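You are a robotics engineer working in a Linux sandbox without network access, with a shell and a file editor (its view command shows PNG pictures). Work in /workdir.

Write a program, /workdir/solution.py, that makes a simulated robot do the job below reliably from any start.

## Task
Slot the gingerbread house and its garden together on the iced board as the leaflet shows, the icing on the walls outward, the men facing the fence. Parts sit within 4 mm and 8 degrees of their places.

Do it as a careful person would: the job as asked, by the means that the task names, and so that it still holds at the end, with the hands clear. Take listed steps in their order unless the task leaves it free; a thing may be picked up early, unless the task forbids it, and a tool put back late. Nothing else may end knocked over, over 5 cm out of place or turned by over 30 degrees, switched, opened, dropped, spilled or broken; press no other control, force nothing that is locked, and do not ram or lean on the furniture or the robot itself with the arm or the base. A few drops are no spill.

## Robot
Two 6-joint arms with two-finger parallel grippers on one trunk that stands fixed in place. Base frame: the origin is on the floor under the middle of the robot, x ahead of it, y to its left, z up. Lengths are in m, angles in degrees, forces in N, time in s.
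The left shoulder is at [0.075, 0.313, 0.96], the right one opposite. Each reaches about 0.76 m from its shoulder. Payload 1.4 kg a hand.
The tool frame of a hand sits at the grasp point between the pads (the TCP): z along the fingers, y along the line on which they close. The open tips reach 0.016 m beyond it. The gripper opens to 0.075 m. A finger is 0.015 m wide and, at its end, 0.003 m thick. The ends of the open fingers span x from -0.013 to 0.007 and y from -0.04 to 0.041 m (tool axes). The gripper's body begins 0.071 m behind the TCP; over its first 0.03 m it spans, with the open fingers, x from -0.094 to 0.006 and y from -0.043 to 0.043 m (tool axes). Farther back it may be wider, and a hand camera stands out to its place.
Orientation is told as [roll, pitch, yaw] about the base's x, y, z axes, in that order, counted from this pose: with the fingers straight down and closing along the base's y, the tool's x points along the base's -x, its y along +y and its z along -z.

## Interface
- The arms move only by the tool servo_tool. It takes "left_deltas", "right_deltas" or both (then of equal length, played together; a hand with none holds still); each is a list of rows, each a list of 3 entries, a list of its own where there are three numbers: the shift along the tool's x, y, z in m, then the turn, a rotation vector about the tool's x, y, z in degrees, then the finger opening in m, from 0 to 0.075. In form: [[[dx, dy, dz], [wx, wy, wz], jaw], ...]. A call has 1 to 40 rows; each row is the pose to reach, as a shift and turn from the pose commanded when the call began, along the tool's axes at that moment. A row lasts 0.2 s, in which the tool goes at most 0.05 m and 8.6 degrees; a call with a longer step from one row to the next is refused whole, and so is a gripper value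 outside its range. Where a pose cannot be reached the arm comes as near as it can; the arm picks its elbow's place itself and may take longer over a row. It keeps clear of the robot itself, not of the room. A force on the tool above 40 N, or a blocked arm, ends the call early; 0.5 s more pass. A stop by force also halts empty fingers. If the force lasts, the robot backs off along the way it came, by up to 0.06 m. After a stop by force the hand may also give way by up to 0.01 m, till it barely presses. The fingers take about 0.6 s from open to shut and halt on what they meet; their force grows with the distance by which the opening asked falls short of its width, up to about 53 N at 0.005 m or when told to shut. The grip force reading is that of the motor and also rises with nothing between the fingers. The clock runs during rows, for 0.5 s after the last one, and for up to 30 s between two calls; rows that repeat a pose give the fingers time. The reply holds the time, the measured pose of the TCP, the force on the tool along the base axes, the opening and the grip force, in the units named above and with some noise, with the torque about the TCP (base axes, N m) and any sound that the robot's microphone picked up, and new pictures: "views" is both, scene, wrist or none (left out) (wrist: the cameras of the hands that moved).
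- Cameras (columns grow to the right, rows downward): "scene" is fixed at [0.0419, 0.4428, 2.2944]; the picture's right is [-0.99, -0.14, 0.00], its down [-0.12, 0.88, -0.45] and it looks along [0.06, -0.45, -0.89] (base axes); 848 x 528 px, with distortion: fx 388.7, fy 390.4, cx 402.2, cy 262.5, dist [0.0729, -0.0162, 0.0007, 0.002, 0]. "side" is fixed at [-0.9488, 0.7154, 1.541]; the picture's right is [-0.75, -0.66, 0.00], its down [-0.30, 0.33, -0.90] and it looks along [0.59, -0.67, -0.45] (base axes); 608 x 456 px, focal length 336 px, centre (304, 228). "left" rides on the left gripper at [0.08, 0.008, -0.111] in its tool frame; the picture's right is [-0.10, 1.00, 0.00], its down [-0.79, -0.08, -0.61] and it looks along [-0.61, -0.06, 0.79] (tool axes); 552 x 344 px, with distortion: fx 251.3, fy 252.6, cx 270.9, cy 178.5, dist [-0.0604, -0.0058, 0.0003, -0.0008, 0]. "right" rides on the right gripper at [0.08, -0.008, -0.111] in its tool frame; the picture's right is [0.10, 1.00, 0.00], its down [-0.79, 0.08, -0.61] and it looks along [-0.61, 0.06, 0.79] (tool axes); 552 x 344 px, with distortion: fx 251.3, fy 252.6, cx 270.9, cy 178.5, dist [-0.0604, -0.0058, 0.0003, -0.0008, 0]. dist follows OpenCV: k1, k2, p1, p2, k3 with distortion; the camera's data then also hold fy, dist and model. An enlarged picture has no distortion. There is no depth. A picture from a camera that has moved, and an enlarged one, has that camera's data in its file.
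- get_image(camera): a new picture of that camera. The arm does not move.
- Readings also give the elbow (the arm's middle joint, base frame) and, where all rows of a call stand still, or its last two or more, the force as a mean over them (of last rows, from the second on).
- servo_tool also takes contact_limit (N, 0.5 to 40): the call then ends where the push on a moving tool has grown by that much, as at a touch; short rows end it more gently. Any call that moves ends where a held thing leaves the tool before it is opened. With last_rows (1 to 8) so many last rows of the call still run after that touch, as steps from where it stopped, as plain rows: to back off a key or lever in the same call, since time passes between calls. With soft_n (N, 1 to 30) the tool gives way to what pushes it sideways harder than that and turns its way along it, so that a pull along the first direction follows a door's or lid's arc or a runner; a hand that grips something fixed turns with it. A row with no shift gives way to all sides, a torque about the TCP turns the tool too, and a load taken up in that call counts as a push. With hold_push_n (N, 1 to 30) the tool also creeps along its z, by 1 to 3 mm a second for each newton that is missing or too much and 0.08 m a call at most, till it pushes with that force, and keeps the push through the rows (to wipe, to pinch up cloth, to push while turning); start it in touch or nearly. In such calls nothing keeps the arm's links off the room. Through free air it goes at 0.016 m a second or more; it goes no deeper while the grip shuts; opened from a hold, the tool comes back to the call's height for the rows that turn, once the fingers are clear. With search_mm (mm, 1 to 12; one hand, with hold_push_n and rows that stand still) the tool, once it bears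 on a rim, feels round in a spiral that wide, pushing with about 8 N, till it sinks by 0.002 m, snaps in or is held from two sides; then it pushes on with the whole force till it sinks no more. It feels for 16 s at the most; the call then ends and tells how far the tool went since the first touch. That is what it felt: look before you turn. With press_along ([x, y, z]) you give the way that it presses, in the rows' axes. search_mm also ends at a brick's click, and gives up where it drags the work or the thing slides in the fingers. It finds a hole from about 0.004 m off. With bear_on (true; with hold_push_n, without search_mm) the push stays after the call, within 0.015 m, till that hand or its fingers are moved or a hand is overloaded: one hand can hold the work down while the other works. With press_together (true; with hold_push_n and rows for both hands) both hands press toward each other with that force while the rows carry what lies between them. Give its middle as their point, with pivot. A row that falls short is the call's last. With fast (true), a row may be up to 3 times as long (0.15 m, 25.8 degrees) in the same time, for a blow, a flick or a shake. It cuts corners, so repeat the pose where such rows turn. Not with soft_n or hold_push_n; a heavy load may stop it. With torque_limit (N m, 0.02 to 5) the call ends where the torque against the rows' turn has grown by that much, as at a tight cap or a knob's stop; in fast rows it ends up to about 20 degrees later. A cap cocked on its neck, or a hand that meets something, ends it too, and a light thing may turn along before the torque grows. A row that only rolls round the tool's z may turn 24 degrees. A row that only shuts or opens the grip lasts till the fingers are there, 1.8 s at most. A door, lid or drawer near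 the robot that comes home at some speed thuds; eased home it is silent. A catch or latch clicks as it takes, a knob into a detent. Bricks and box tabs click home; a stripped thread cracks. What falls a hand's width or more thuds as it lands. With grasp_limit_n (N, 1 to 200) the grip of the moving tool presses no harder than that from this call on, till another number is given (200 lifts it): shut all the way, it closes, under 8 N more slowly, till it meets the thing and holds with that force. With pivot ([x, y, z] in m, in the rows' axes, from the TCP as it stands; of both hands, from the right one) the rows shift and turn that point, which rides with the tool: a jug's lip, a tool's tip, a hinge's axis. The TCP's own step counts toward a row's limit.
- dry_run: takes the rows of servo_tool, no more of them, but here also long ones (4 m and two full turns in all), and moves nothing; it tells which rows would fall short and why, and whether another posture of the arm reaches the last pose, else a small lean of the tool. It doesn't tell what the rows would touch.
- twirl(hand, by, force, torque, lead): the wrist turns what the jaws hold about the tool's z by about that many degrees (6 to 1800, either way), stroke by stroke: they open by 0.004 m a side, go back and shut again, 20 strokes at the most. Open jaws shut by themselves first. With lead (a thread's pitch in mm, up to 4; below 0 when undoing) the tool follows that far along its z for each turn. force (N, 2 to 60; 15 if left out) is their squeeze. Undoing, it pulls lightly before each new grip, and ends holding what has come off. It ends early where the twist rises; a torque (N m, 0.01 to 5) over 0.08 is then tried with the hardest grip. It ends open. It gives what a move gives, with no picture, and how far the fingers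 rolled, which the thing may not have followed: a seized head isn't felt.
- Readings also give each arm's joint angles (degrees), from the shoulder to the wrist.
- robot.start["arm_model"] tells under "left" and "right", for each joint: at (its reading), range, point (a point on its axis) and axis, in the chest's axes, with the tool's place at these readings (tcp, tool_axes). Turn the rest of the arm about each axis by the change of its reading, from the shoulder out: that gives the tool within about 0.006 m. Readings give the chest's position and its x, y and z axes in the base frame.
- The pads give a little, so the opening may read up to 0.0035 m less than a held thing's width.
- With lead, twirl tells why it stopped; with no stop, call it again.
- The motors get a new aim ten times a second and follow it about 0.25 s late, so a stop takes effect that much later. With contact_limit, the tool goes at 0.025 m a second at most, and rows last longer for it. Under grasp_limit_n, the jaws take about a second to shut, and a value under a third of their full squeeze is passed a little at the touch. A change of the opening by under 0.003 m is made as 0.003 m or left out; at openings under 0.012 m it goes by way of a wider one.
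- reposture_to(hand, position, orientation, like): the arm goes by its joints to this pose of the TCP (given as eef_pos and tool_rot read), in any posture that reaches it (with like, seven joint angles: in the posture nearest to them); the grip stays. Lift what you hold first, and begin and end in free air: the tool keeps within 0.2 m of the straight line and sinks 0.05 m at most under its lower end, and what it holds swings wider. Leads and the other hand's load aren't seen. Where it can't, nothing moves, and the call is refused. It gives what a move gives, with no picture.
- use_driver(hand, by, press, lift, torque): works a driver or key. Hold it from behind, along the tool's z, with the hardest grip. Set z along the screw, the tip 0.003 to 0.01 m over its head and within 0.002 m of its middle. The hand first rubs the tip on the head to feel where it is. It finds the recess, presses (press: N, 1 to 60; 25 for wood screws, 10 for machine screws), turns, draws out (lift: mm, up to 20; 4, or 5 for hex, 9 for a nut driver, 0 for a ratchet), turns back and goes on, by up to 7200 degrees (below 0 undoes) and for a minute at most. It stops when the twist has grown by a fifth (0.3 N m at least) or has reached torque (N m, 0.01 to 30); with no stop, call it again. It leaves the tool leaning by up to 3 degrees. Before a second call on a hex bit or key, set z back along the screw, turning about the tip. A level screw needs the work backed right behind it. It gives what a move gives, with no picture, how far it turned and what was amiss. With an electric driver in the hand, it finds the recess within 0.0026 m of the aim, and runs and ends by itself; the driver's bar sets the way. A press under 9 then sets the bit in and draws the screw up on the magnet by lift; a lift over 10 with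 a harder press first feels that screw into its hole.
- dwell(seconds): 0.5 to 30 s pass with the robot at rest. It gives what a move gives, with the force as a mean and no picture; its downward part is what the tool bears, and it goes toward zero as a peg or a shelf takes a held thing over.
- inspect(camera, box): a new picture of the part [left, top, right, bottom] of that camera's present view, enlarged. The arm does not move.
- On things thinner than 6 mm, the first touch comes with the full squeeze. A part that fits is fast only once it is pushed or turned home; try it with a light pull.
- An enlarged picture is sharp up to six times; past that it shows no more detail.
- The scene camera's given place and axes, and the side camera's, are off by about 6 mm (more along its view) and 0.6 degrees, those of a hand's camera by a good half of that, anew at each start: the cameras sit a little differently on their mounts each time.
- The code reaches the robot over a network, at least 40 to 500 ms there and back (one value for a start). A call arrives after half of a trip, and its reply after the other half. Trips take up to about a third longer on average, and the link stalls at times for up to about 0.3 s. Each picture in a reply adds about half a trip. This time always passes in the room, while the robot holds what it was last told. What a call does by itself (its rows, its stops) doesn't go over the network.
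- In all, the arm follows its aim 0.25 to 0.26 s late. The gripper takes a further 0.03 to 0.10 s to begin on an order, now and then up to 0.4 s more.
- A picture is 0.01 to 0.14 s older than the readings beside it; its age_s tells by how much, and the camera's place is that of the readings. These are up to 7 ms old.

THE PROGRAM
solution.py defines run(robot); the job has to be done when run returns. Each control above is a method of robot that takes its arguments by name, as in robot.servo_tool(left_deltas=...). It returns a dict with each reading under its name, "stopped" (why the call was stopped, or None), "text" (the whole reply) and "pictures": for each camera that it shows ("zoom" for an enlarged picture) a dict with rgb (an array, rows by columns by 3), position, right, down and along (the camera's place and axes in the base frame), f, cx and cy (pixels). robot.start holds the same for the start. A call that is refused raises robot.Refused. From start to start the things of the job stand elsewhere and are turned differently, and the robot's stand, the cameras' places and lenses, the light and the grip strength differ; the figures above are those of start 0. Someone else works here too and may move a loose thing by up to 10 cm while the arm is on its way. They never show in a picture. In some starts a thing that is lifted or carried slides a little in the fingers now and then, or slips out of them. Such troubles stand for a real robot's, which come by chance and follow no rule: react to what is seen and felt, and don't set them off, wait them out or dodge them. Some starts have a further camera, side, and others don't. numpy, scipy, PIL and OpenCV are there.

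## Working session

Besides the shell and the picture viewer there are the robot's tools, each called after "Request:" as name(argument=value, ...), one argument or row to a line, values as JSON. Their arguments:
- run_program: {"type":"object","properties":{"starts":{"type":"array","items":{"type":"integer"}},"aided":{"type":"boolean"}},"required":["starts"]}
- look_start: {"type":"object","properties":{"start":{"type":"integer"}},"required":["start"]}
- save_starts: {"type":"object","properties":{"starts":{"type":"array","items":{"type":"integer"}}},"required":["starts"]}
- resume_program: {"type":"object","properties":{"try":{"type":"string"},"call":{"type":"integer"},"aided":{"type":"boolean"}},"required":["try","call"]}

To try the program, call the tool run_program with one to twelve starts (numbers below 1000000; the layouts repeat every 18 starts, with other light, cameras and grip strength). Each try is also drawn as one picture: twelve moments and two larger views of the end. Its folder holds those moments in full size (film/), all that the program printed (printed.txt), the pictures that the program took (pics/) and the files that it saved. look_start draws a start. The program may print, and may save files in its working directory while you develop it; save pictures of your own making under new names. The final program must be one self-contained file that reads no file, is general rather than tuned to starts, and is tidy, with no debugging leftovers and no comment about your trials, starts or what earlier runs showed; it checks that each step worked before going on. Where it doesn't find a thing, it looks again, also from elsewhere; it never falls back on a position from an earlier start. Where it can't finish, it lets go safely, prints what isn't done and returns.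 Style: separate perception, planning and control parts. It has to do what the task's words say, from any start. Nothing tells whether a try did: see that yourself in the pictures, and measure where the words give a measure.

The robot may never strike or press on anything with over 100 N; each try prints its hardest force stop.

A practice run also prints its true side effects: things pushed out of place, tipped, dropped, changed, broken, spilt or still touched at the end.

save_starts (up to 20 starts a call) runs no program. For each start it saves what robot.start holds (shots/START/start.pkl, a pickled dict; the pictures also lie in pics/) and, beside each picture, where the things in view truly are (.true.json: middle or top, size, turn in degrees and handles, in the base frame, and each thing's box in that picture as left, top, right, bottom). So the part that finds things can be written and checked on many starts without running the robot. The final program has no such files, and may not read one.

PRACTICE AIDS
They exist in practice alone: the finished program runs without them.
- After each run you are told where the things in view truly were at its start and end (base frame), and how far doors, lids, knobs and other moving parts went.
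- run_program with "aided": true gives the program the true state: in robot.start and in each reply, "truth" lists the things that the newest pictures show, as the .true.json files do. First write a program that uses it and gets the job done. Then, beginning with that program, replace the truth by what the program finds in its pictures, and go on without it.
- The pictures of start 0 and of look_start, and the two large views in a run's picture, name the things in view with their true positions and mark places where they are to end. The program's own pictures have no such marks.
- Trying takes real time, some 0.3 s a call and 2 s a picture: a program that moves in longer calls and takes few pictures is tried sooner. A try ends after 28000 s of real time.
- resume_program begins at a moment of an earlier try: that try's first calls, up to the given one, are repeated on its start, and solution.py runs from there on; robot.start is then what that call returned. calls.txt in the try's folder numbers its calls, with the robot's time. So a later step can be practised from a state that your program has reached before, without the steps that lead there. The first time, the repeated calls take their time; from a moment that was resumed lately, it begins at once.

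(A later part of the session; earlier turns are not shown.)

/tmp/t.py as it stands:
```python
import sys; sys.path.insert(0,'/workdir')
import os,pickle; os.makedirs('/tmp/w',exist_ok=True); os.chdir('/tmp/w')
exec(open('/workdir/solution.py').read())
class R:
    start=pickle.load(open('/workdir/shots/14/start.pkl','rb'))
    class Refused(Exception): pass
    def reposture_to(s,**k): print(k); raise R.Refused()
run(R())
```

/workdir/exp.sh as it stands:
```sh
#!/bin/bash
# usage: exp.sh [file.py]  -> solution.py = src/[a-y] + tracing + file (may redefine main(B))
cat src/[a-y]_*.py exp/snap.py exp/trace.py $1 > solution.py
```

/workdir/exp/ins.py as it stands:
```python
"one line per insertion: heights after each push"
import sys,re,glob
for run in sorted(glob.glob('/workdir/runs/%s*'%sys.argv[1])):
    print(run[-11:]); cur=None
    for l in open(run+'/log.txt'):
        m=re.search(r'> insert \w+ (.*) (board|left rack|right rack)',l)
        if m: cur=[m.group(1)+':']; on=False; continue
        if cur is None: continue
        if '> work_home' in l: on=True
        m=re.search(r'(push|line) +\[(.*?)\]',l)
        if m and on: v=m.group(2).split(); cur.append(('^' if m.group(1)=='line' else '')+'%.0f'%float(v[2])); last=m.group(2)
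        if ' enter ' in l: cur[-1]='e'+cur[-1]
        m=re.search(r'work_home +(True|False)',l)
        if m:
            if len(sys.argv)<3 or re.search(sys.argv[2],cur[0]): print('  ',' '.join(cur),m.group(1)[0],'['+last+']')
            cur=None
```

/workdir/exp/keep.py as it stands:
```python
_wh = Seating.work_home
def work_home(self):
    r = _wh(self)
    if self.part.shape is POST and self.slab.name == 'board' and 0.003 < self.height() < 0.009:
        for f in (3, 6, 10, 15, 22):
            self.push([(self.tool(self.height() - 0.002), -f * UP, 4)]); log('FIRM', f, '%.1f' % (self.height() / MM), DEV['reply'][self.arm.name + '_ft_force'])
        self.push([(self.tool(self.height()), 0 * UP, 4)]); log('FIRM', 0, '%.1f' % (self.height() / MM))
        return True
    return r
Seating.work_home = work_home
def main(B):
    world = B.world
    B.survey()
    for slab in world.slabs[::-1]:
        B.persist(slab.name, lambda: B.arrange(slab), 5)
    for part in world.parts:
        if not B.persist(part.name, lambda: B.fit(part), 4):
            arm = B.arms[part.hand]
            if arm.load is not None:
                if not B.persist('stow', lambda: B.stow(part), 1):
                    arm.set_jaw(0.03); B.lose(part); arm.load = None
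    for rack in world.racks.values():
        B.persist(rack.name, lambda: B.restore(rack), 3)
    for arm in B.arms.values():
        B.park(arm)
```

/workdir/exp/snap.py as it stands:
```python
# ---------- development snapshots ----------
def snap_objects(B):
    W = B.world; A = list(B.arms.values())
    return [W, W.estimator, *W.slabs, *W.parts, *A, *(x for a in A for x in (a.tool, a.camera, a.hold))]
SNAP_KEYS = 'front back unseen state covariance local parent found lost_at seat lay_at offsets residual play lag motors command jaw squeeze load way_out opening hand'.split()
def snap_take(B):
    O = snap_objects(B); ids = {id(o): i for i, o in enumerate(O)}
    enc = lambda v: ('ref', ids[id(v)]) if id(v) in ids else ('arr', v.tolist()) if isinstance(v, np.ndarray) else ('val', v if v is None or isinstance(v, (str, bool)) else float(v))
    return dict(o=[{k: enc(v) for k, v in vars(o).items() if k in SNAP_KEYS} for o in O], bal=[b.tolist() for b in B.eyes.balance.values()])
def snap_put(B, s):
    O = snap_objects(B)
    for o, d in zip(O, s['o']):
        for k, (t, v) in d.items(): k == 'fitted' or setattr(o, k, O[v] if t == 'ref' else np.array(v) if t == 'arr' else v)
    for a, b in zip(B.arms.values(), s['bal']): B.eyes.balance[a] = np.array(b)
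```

```bash
cd /workdir && ./exp.sh exp/keep.py && python /tmp/t.py 2>&1 | tail -2; rm -rf src_027; cp -r src src_027
```

```text
AttributeError: 'R' object has no attribute 'servo_tool'
t 0 calls 2 real 3 cpu 3 fitted: 0000000000000000
```

Request:
run_program(
  starts=[14,3,12,17,9,6],
)

```text
start 14: the program ran to its end; ended at 1210 s after 657 calls; force stops 0; side effects: none; picture: runs/027_start14/film.png
truly, at the start (base frame, m): iced cake board middle [0.376, -0.021, 0.752], turned -82.0 degrees; door gable middle [0.464, 0.325, 0.807], turned -90.0 degrees; window gable middle [0.464, -0.365, 0.807], turned -90.0 degrees; gingerbread wall middle [0.404, 0.325, 0.781], turned -90.0 degrees; gingerbread wall middle [0.404, -0.365, 0.781], turned -90.0 degrees; gingerbread door middle [0.349, 0.255, 0.774], turned -90.0 degrees; short tree biscuit middle [0.464, 0.21, 0.779], turned -90.0 degrees; tall tree biscuit middle [0.464, -0.25, 0.788], turned -90.0 degrees; gingerbread man middle [0.404, 0.21, 0.784], turned -90.0 degrees; gingerbread man middle [0.404, -0.25, 0.784], turned -90.0 degrees; gingerbread fence middle [0.349, 0.34, 0.768], turned -90.0 degrees; gingerbread fence middle [0.349, -0.38, 0.768], turned -90.0 degrees; short peppermint stick middle [0.349, 0.19, 0.775], turned -90.0 degrees; short peppermint stick middle [0.349, -0.23, 0.775], turned -90.0 degrees; gingerbread roof middle [0.274, 0.325, 0.769], turned -90.0 degrees; gingerbread roof middle [0.245, -0.411, 0.769], turned 136.0 degrees
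truly, at the end (base frame, m): iced cake board middle [0.345, -0.026, 0.752], turned -76.0 degrees; door gable middle [0.352, -0.024, 0.815], turned -76.0 degrees; window gable middle [0.422, -0.007, 0.815], turned 104.0 degrees; gingerbread wall middle [0.375, 0.023, 0.8], turned -166.0 degrees; gingerbread wall middle [0.395, -0.055, 0.8], turned 14.0 degrees; gingerbread door middle [0.333, -0.048, 0.781], turned -166.0 degrees; short tree biscuit middle [0.353, 0.087, 0.786], turned -76.0 degrees; tall tree biscuit middle [0.352, 0.087, 0.807], turned 14.0 degrees; gingerbread man middle [0.284, 0.03, 0.791], turned -76.0 degrees; gingerbread man middle [0.39, -0.126, 0.791], turned -75.0 degrees; gingerbread fence middle [0.235, 0.038, 0.775], turned -76.0 degrees; gingerbread fence middle [0.278, -0.134, 0.775], turned -76.0 degrees; short peppermint stick middle [0.334, 0.222, 0.763], turned 29.0 degrees; short peppermint stick middle [0.349, -0.23, 0.775], turned -89.0 degrees; gingerbread roof middle [0.371, 0.033, 0.857], turned 118.0 degrees; gingerbread roof middle [0.4, -0.057, 0.857], turned -76.0 degrees
left wall: the left arm stopped (it fell short)
left post: it does not go in
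left post: it does not go in
left post: it does not go in
left post: it does not go in
stow: it does not go in
right post: it does not go in
right post: it does not go in
right post: it does not go in
right post: it does not go in
t 1210 calls 507 real 1822 cpu 106 fitted: 1111111111111100

start 3: the program ran to its end; ended at 1242 s after 679 calls; force stops 0; side effects: none; picture: runs/027_start3/film.png
truly, at the start (base frame, m): iced cake board middle [0.433, -0.01, 0.752], turned -93.0 degrees; door gable middle [0.514, 0.325, 0.807], turned -90.0 degrees; window gable middle [0.51, -0.367, 0.807], turned -88.0 degrees; gingerbread wall middle [0.454, 0.325, 0.781], turned -90.0 degrees; gingerbread wall middle [0.45, -0.368, 0.781], turned -88.0 degrees; gingerbread door middle [0.399, 0.255, 0.774], turned -90.0 degrees; short tree biscuit middle [0.514, 0.21, 0.779], turned -90.0 degrees; tall tree biscuit middle [0.507, -0.252, 0.788], turned -88.0 degrees; gingerbread man middle [0.454, 0.21, 0.784], turned -90.0 degrees; gingerbread man middle [0.447, -0.253, 0.784], turned -88.0 degrees; gingerbread fence middle [0.399, 0.34, 0.768], turned -90.0 degrees; gingerbread fence middle [0.395, -0.385, 0.768], turned -88.0 degrees; short peppermint stick middle [0.399, 0.19, 0.775], turned -90.0 degrees; short peppermint stick middle [0.391, -0.235, 0.775], turned -88.0 degrees; gingerbread roof middle [0.321, 0.281, 0.769], turned -168.0 degrees; gingerbread roof middle [0.32, -0.372, 0.769], turned -88.0 degrees
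truly, at the end (base frame, m): iced cake board middle [0.343, -0.035, 0.752], turned -73.0 degrees; door gable middle [0.348, -0.033, 0.814], turned -73.0 degrees; window gable middle [0.416, -0.012, 0.814], turned 107.0 degrees; gingerbread wall middle [0.371, 0.016, 0.8], turned -163.0 degrees; gingerbread wall middle [0.394, -0.062, 0.8], turned 17.0 degrees; gingerbread door middle [0.333, -0.057, 0.781], turned -163.0 degrees; short tree biscuit middle [0.346, 0.079, 0.786], turned -73.0 degrees; tall tree biscuit middle [0.346, 0.078, 0.807], turned 17.0 degrees; gingerbread man middle [0.28, 0.019, 0.791], turned -74.0 degrees; gingerbread man middle [0.393, -0.132, 0.791], turned -73.0 degrees; gingerbread fence middle [0.231, 0.023, 0.775], turned -73.0 degrees; gingerbread fence middle [0.283, -0.144, 0.775], turned -73.0 degrees; short peppermint stick middle [0.249, -0.034, 0.782], turned -133.0 degrees; short peppermint stick middle [0.265, -0.088, 0.782], turned -59.0 degrees; gingerbread roof middle [0.37, 0.019, 0.857], turned 107.0 degrees; gingerbread roof middle [0.394, -0.064, 0.857], turned -73.0 degrees
right post: it does not go in
right post: it does not go in
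t 1242 calls 542 real 1831 cpu 102 fitted: 1111111111111111

start 12: the program ran to its end; ended at 1149 s after 644 calls; force stops 0; side effects: none; picture: runs/027_start12/film.png
truly, at the start (base frame, m): iced cake board middle [0.328, -0.015, 0.752], turned -178.0 degrees; door gable middle [0.464, 0.325, 0.807], turned -90.0 degrees; window gable middle [0.442, -0.391, 0.807], turned -104.0 degrees; gingerbread wall middle [0.404, 0.325, 0.781], turned -90.0 degrees; gingerbread wall middle [0.384, -0.377, 0.781], turned -104.0 degrees; gingerbread door middle [0.349, 0.255, 0.774], turned -90.0 degrees; short tree biscuit middle [0.464, 0.21, 0.779], turned -90.0 degrees; tall tree biscuit middle [0.47, -0.28, 0.788], turned -104.0 degrees; gingerbread man middle [0.404, 0.21, 0.784], turned -90.0 degrees; gingerbread man middle [0.412, -0.265, 0.784], turned -104.0 degrees; gingerbread fence middle [0.349, 0.34, 0.768], turned -90.0 degrees; gingerbread fence middle [0.327, -0.378, 0.768], turned -104.0 degrees; short peppermint stick middle [0.349, 0.19, 0.775], turned -90.0 degrees; short peppermint stick middle [0.363, -0.232, 0.775], turned -104.0 degrees; gingerbread roof middle [0.27, 0.382, 0.769], turned -162.0 degrees; gingerbread roof middle [0.225, -0.408, 0.769], turned 172.0 degrees
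truly, at the end (base frame, m): iced cake board middle [0.359, -0.017, 0.752], turned -70.0 degrees; door gable middle [0.367, -0.013, 0.814], turned -70.0 degrees; window gable middle [0.435, 0.011, 0.814], turned 110.0 degrees; gingerbread wall middle [0.385, 0.035, 0.8], turned -160.0 degrees; gingerbread wall middle [0.413, -0.04, 0.8], turned 20.0 degrees; gingerbread door middle [0.349, -0.04, 0.781], turned -160.0 degrees; short tree biscuit middle [0.355, 0.096, 0.786], turned -71.0 degrees; tall tree biscuit middle [0.355, 0.097, 0.807], turned -161.0 degrees; gingerbread man middle [0.293, 0.034, 0.791], turned -70.0 degrees; gingerbread man middle [0.414, -0.112, 0.791], turned -70.0 degrees; gingerbread fence middle [0.243, 0.035, 0.775], turned -70.0 degrees; gingerbread fence middle [0.302, -0.132, 0.775], turned -70.0 degrees; short peppermint stick middle [0.346, 0.197, 0.775], turned -160.0 degrees; short peppermint stick middle [0.284, -0.074, 0.782], turned -70.0 degrees; gingerbread roof middle [0.39, 0.041, 0.857], turned 110.0 degrees; gingerbread roof middle [0.421, -0.04, 0.857], turned -70.0 degrees
left post: it does not go in
left post: the left arm stopped (it fell short)
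left post: it does not go in
left post: it does not go in
t 1149 calls 505 real 1772 cpu 103 fitted: ?111111111111101

start 17: the program ran to its end; ended at 1476 s after 860 calls; force stops 0; side effects: none; picture: runs/027_start17/film.png
truly, at the start (base frame, m): iced cake board middle [0.503, -0.016, 0.752], turned -90.0 degrees; door gable middle [0.564, 0.325, 0.807], turned -90.0 degrees; window gable middle [0.574, -0.35, 0.807], turned -87.0 degrees; gingerbread wall middle [0.504, 0.325, 0.781], turned -90.0 degrees; gingerbread wall middle [0.514, -0.353, 0.781], turned -87.0 degrees; gingerbread door middle [0.449, 0.255, 0.774], turned -90.0 degrees; short tree biscuit middle [0.564, 0.21, 0.779], turned -90.0 degrees; tall tree biscuit middle [0.567, -0.235, 0.788], turned -87.0 degrees; gingerbread man middle [0.504, 0.21, 0.784], turned -90.0 degrees; gingerbread man middle [0.507, -0.239, 0.784], turned -87.0 degrees; gingerbread fence middle [0.449, 0.34, 0.768], turned -90.0 degrees; gingerbread fence middle [0.46, -0.372, 0.768], turned -87.0 degrees; short peppermint stick middle [0.449, 0.19, 0.775], turned -90.0 degrees; short peppermint stick middle [0.451, -0.222, 0.775], turned -87.0 degrees; gingerbread roof middle [0.367, 0.317, 0.769], turned 105.0 degrees; gingerbread roof middle [0.375, -0.393, 0.769], turned 65.0 degrees
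truly, at the end (base frame, m): iced cake board middle [0.339, -0.022, 0.752], turned -75.0 degrees; door gable middle [0.346, -0.02, 0.814], turned -75.0 degrees; window gable middle [0.416, -0.002, 0.815], turned 105.0 degrees; gingerbread wall middle [0.368, 0.027, 0.8], turned -165.0 degrees; gingerbread wall middle [0.39, -0.05, 0.8], turned 15.0 degrees; gingerbread door middle [0.328, -0.044, 0.781], turned -165.0 degrees; short tree biscuit middle [0.348, 0.091, 0.786], turned -75.0 degrees; tall tree biscuit middle [0.348, 0.09, 0.807], turned 15.0 degrees; gingerbread man middle [0.278, 0.033, 0.791], turned -75.0 degrees; gingerbread man middle [0.389, -0.121, 0.791], turned -75.0 degrees; gingerbread fence middle [0.228, 0.039, 0.775], turned -75.0 degrees; gingerbread fence middle [0.275, -0.131, 0.775], turned -75.0 degrees; short peppermint stick middle [0.245, -0.019, 0.782], turned -75.0 degrees; short peppermint stick middle [0.259, -0.073, 0.782], turned -46.0 degrees; gingerbread roof middle [0.373, 0.032, 0.857], turned 105.0 degrees; gingerbread roof middle [0.403, -0.058, 0.857], turned -61.0 degrees
ridge stick: the fingers have met something
left roof: the left arm stopped (stopped in row 8 (left hand): the held thing left the tool; the commanded pose is now the measured one)
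right roof: the right arm stopped (stopped in row 7 (right hand): the held thing left the tool; the commanded pose is now the measured one)
short tree: it does not go in
right man: it does not go in
right man: it does not go in
left post: it does not go in
right rack: the fingers have met something
t 1476 calls 687 real 2199 cpu 126 fitted: 1?11111111111111

start 9: the program ran to its end; ended at 1416 s after 761 calls; force stops 0; side effects: none; picture: runs/027_start9/film.png
truly, at the start (base frame, m): iced cake board middle [0.396, -0.035, 0.752], turned -172.0 degrees; door gable middle [0.514, 0.325, 0.807], turned -90.0 degrees; window gable middle [0.499, -0.366, 0.807], turned -89.0 degrees; gingerbread wall middle [0.454, 0.325, 0.781], turned -90.0 degrees; gingerbread wall middle [0.439, -0.367, 0.781], turned -89.0 degrees; gingerbread door middle [0.399, 0.255, 0.774], turned -90.0 degrees; short tree biscuit middle [0.514, 0.21, 0.779], turned -90.0 degrees; tall tree biscuit middle [0.496, -0.251, 0.788], turned -89.0 degrees; gingerbread man middle [0.454, 0.21, 0.784], turned -90.0 degrees; gingerbread man middle [0.436, -0.252, 0.784], turned -89.0 degrees; gingerbread fence middle [0.399, 0.34, 0.768], turned -90.0 degrees; gingerbread fence middle [0.384, -0.384, 0.768], turned -89.0 degrees; short peppermint stick middle [0.399, 0.19, 0.775], turned -90.0 degrees; short peppermint stick middle [0.38, -0.234, 0.775], turned -89.0 degrees; gingerbread roof middle [0.324, 0.325, 0.769], turned -90.0 degrees; gingerbread roof middle [0.31, -0.358, 0.769], turned -173.0 degrees
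truly, at the end (base frame, m): iced cake board middle [0.345, -0.028, 0.752], turned -72.0 degrees; door gable middle [0.352, -0.025, 0.814], turned -72.0 degrees; window gable middle [0.42, -0.004, 0.815], turned 108.0 degrees; gingerbread wall middle [0.372, 0.024, 0.8], turned -163.0 degrees; gingerbread wall middle [0.396, -0.053, 0.8], turned 17.0 degrees; gingerbread door middle [0.4, 0.256, 0.774], turned -90.0 degrees; short tree biscuit middle [0.345, 0.086, 0.786], turned -72.0 degrees; tall tree biscuit middle [0.345, 0.086, 0.807], turned 12.0 degrees; gingerbread man middle [0.285, 0.026, 0.791], turned -72.0 degrees; gingerbread man middle [0.401, -0.123, 0.791], turned -72.0 degrees; gingerbread fence middle [0.229, 0.028, 0.775], turned -72.0 degrees; gingerbread fence middle [0.286, -0.139, 0.775], turned -72.0 degrees; short peppermint stick middle [0.399, 0.191, 0.775], turned -87.0 degrees; short peppermint stick middle [0.268, -0.082, 0.782], turned 136.0 degrees; gingerbread roof middle [0.365, 0.036, 0.854], turned 130.0 degrees; gingerbread roof middle [0.399, -0.065, 0.857], turned -88.0 degrees
door gable: it does not go in
door: it does not go in
door: it does not go in
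door: the board has been moved
door: it does not go in
left post: it does not go in
left post: the left arm stopped (it fell short)
left post: it does not go in
left post: it does not go in
right post: it does not go in
right post: it does not go in
right post: it does not go in
t 1416 calls 601 real 2257 cpu 125 fitted: 1111011111111101

start 6: the program ran to its end; ended at 1494 s after 830 calls; force stops 0; side effects: none; picture: runs/027_start6/film.png
truly, at the start (base frame, m): iced cake board middle [0.484, -0.084, 0.752], turned 12.0 degrees; door gable middle [0.614, 0.275, 0.807], turned -90.0 degrees; window gable middle [0.595, -0.415, 0.807], turned -91.0 degrees; gingerbread wall middle [0.554, 0.275, 0.781], turned -90.0 degrees; gingerbread wall middle [0.535, -0.414, 0.781], turned -91.0 degrees; gingerbread door middle [0.499, 0.205, 0.774], turned -90.0 degrees; short tree biscuit middle [0.614, 0.16, 0.779], turned -90.0 degrees; tall tree biscuit middle [0.597, -0.3, 0.788], turned -91.0 degrees; gingerbread man middle [0.554, 0.16, 0.784], turned -90.0 degrees; gingerbread man middle [0.537, -0.299, 0.784], turned -91.0 degrees; gingerbread fence middle [0.499, 0.29, 0.768], turned -90.0 degrees; gingerbread fence middle [0.48, -0.428, 0.768], turned -91.0 degrees; short peppermint stick middle [0.499, 0.14, 0.775], turned -90.0 degrees; short peppermint stick middle [0.482, -0.278, 0.775], turned -91.0 degrees; gingerbread roof middle [0.416, 0.36, 0.767], turned 5.0 degrees; gingerbread roof middle [0.363, -0.47, 0.769], turned 148.0 degrees
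truly, at the end (base frame, m): iced cake board middle [0.364, -0.072, 0.752], turned -68.0 degrees; door gable middle [0.368, -0.07, 0.814], turned -68.0 degrees; window gable middle [0.436, -0.043, 0.814], turned 112.0 degrees; gingerbread wall middle [0.388, -0.018, 0.8], turned -158.0 degrees; gingerbread wall middle [0.418, -0.094, 0.8], turned 22.0 degrees; gingerbread door middle [0.356, -0.095, 0.781], turned -157.0 degrees; short tree biscuit middle [0.357, 0.041, 0.786], turned -69.0 degrees; tall tree biscuit middle [0.358, 0.04, 0.807], turned 21.0 degrees; gingerbread man middle [0.298, -0.023, 0.791], turned -68.0 degrees; gingerbread man middle [0.423, -0.165, 0.791], turned -68.0 degrees; gingerbread fence middle [0.248, -0.023, 0.775], turned -68.0 degrees; gingerbread fence middle [0.313, -0.187, 0.775], turned -69.0 degrees; short peppermint stick middle [0.27, -0.079, 0.782], turned -128.0 degrees; short peppermint stick middle [0.291, -0.131, 0.782], turned -69.0 degrees; gingerbread roof middle [0.386, -0.016, 0.857], turned 112.0 degrees; gingerbread roof middle [0.418, -0.096, 0.857], turned -68.0 degrees
door gable: it does not go in
right post: it does not go in
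right post: it does not go in
t 1494 calls 659 real 2131 cpu 116 fitted: 1111111111111111
```

```bash
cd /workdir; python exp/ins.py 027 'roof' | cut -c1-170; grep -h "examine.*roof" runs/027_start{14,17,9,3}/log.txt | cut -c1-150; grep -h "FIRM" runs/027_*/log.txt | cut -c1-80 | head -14
```

```text
027_start12
   left roof: ^19 ^14 8 2 T [1.9 2.0 1.5 0.3 -0.4 -0.0]
   right roof: ^20 14 ^13 ^13 10 10 9 ^14 10 9 9 ^17 12 7 4 1 T [-0.3 2.1 1.2 0.3 -0.1 0.1]
027_start14
   left roof: ^21 16 ^15 ^15 10 5 1 T [0.5 -0.9 1.0 -0.1 0.0 -0.1]
   right roof: ^22 18 ^15 11 6 1 T [-0.2 -0.4 1.2 0.1 -0.1 -0.3]
027_start17
   left roof: ^23 18 ^14 ^14 10 8 7 ^15 9 5 2 T [-0.1 -0.0 1.9 -0.1 -0.1 0.0]
   right roof: ^19 14 ^15 ^14 11 10 9 ^15 ^15 10 8 7 ^14 ^13 ^16 10 9 8 ^14 9 9 8 ^14 ^15 8 4 1 T [0.6 1.1 0.8 0.4 0.0 -0.5]
/027_start3
   left roof: ^24 18 ^14 ^15 10 7 7 6 ^15 ^14 ^15 12 10 9 ^15 ^14 ^15 10 8 8 ^14 ^14 ^14 10 9 9 ^16 ^15 ^15 11 9 8 ^18 ^17 ^16 11 9 6 1 T [-0.5 -2.4 1.2 -0.1 0.0 0.1]
   right roof: ^24 20 17 13 8 4 1 T [1.1 0.1 0.8 0.2 -0.1 -0.5]
/027_start6
   left roof: ^20 14 9 3 -1 T [-0.1 0.3 -0.8 -0.1 -0.0 0.0]
   left roof: ^21 16 ^14 ^15 10 9 9 ^15 10 8 5 3 1 T [-0.6 -1.9 0.7 0.2 0.1 -0.4]
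   right roof: ^21 17 11 8 3 0 T [0.8 1.7 0.3 0.1 -0.0 -0.3]
/027_start9
   left roof: ^23 18 ^14 ^15 10 5 1 T [-0.3 -0.6 0.8 0.0 0.0 0.0]
   right roof: ^21 16 ^16 10 5 1 T [0.9 -1.0 0.8 0.1 0.0 -0.6]
  410   examine left left roof 0.80 [-0.5 -1.5 -0.0 0.1 0.0 -0.4] sits #39 
  464   examine right right roof 0.98 [0.7 -1.1 0.2 0.4 0.3 -0.3] sits #44 
  588   examine left left roof 0.94 [0.1 -0.9 0.1 -0.3 0.2 0.1] sits #49 
  698   examine right right roof 0.94 [0.4 1.2 0.3 0.1 -0.0 -0.0] sits #57 
  556   examine left left roof 0.90 [-0.3 -1.3 -0.0 -0.6 -0.5 0.3] sits #47 
  609   examine right right roof 0.94 [1.0 -1.0 0.3 0.1 0.4 0.0] sits #52 
  512   examine left left roof 0.97 [0.5 -1.4 -0.3 0.4 0.1 -0.3] sits #41 
  571   examine right right roof 0.84 [0.9 0.5 1.1 -0.5 -0.1 -0.4] sits #46 
 1128    FIRM 3 6.3 [-0.1, 0.8, 5.6]
 1130    FIRM 6 3.6 [0.3, 1.3, 8.7]
 1131    FIRM 10 -2.1 [-0.2, 0.9, 12.1]
 1133    FIRM 15 -4.3 [0.2, -0.5, 19.3]
 1135    FIRM 22 -19.3 [0.1, 1.8, 15.4]
 1137    FIRM 0 -17.7
 1312    FIRM 3 4.0 [0.2, -1.3, 7.8]
 1313    FIRM 6 -1.1 [-0.2, 0.2, 8.2]
 1315    FIRM 10 -2.4 [1.2, -0.5, 15.6]
 1316    FIRM 15 -6.6 [-0.4, -1.1, 19.1]
 1318    FIRM 22 -25.6 [0.9, -1.2, 18.3]
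 1320    FIRM 0 -24.7
 1388    FIRM 3 6.5 [-0.8, 0.2, 7.7]
 1390    FIRM 6 4.5 [-0.8, -0.7, 9.5]
```

View /workdir/runs/027_start3/film.png

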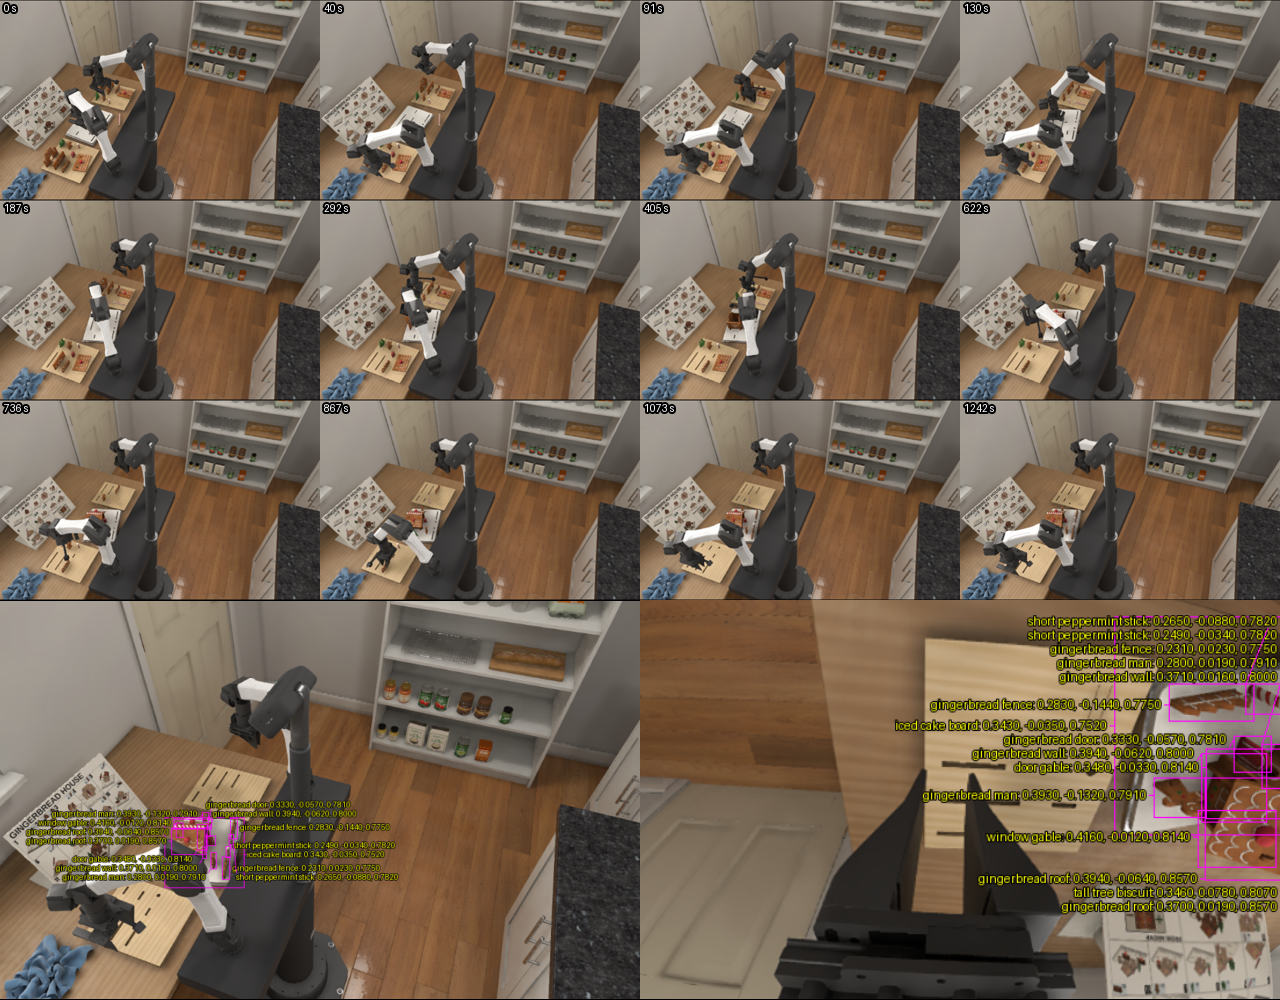

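```bash
cd /workdir && wc -l src/*.py && cat exp/keep.py && cat exp.sh
```

```text
   213 src/a_geometry.py
   246 src/b_kit.py
   139 src/b_robot.py
   358 src/c_perception.py
   315 src/d_world.py
   264 src/e_planning.py
   293 src/f_control.py
   348 src/g_job.py
  2176 total
_wh = Seating.work_home
def work_home(self):
    r = _wh(self)
    if self.part.shape is POST and self.slab.name == 'board' and 0.003 < self.height() < 0.009:
        for f in (3, 6, 10, 15, 22):
            self.push([(self.tool(self.height() - 0.002), -f * UP, 4)]); log('FIRM', f, '%.1f' % (self.height() / MM), DEV['reply'][self.arm.name + '_ft_force'])
        self.push([(self.tool(self.height()), 0 * UP, 4)]); log('FIRM', 0, '%.1f' % (self.height() / MM))
        return True
    return r
Seating.work_home = work_home
def main(B):
    world = B.world
    B.survey()
    for slab in world.slabs[::-1]:
        B.persist(slab.name, lambda: B.arrange(slab), 5)
    for part in world.parts:
        if not B.persist(part.name, lambda: B.fit(part), 4):
            arm = B.arms[part.hand]
            if arm.load is not None:
                if not B.persist('stow', lambda: B.stow(part), 1):
                    arm.set_jaw(0.03); B.lose(part); arm.load = None
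    for rack in world.racks.values():
        B.persist(rack.name, lambda: B.restore(rack), 3)
    for arm in B.arms.values():
        B.park(arm)
#!/bin/bash
# usage: exp.sh [file.py]  -> solution.py = src/[a-y] + tracing + file (may redefine main(B))
cat src/[a-y]_*.py exp/snap.py exp/trace.py $1 > solution.py
```

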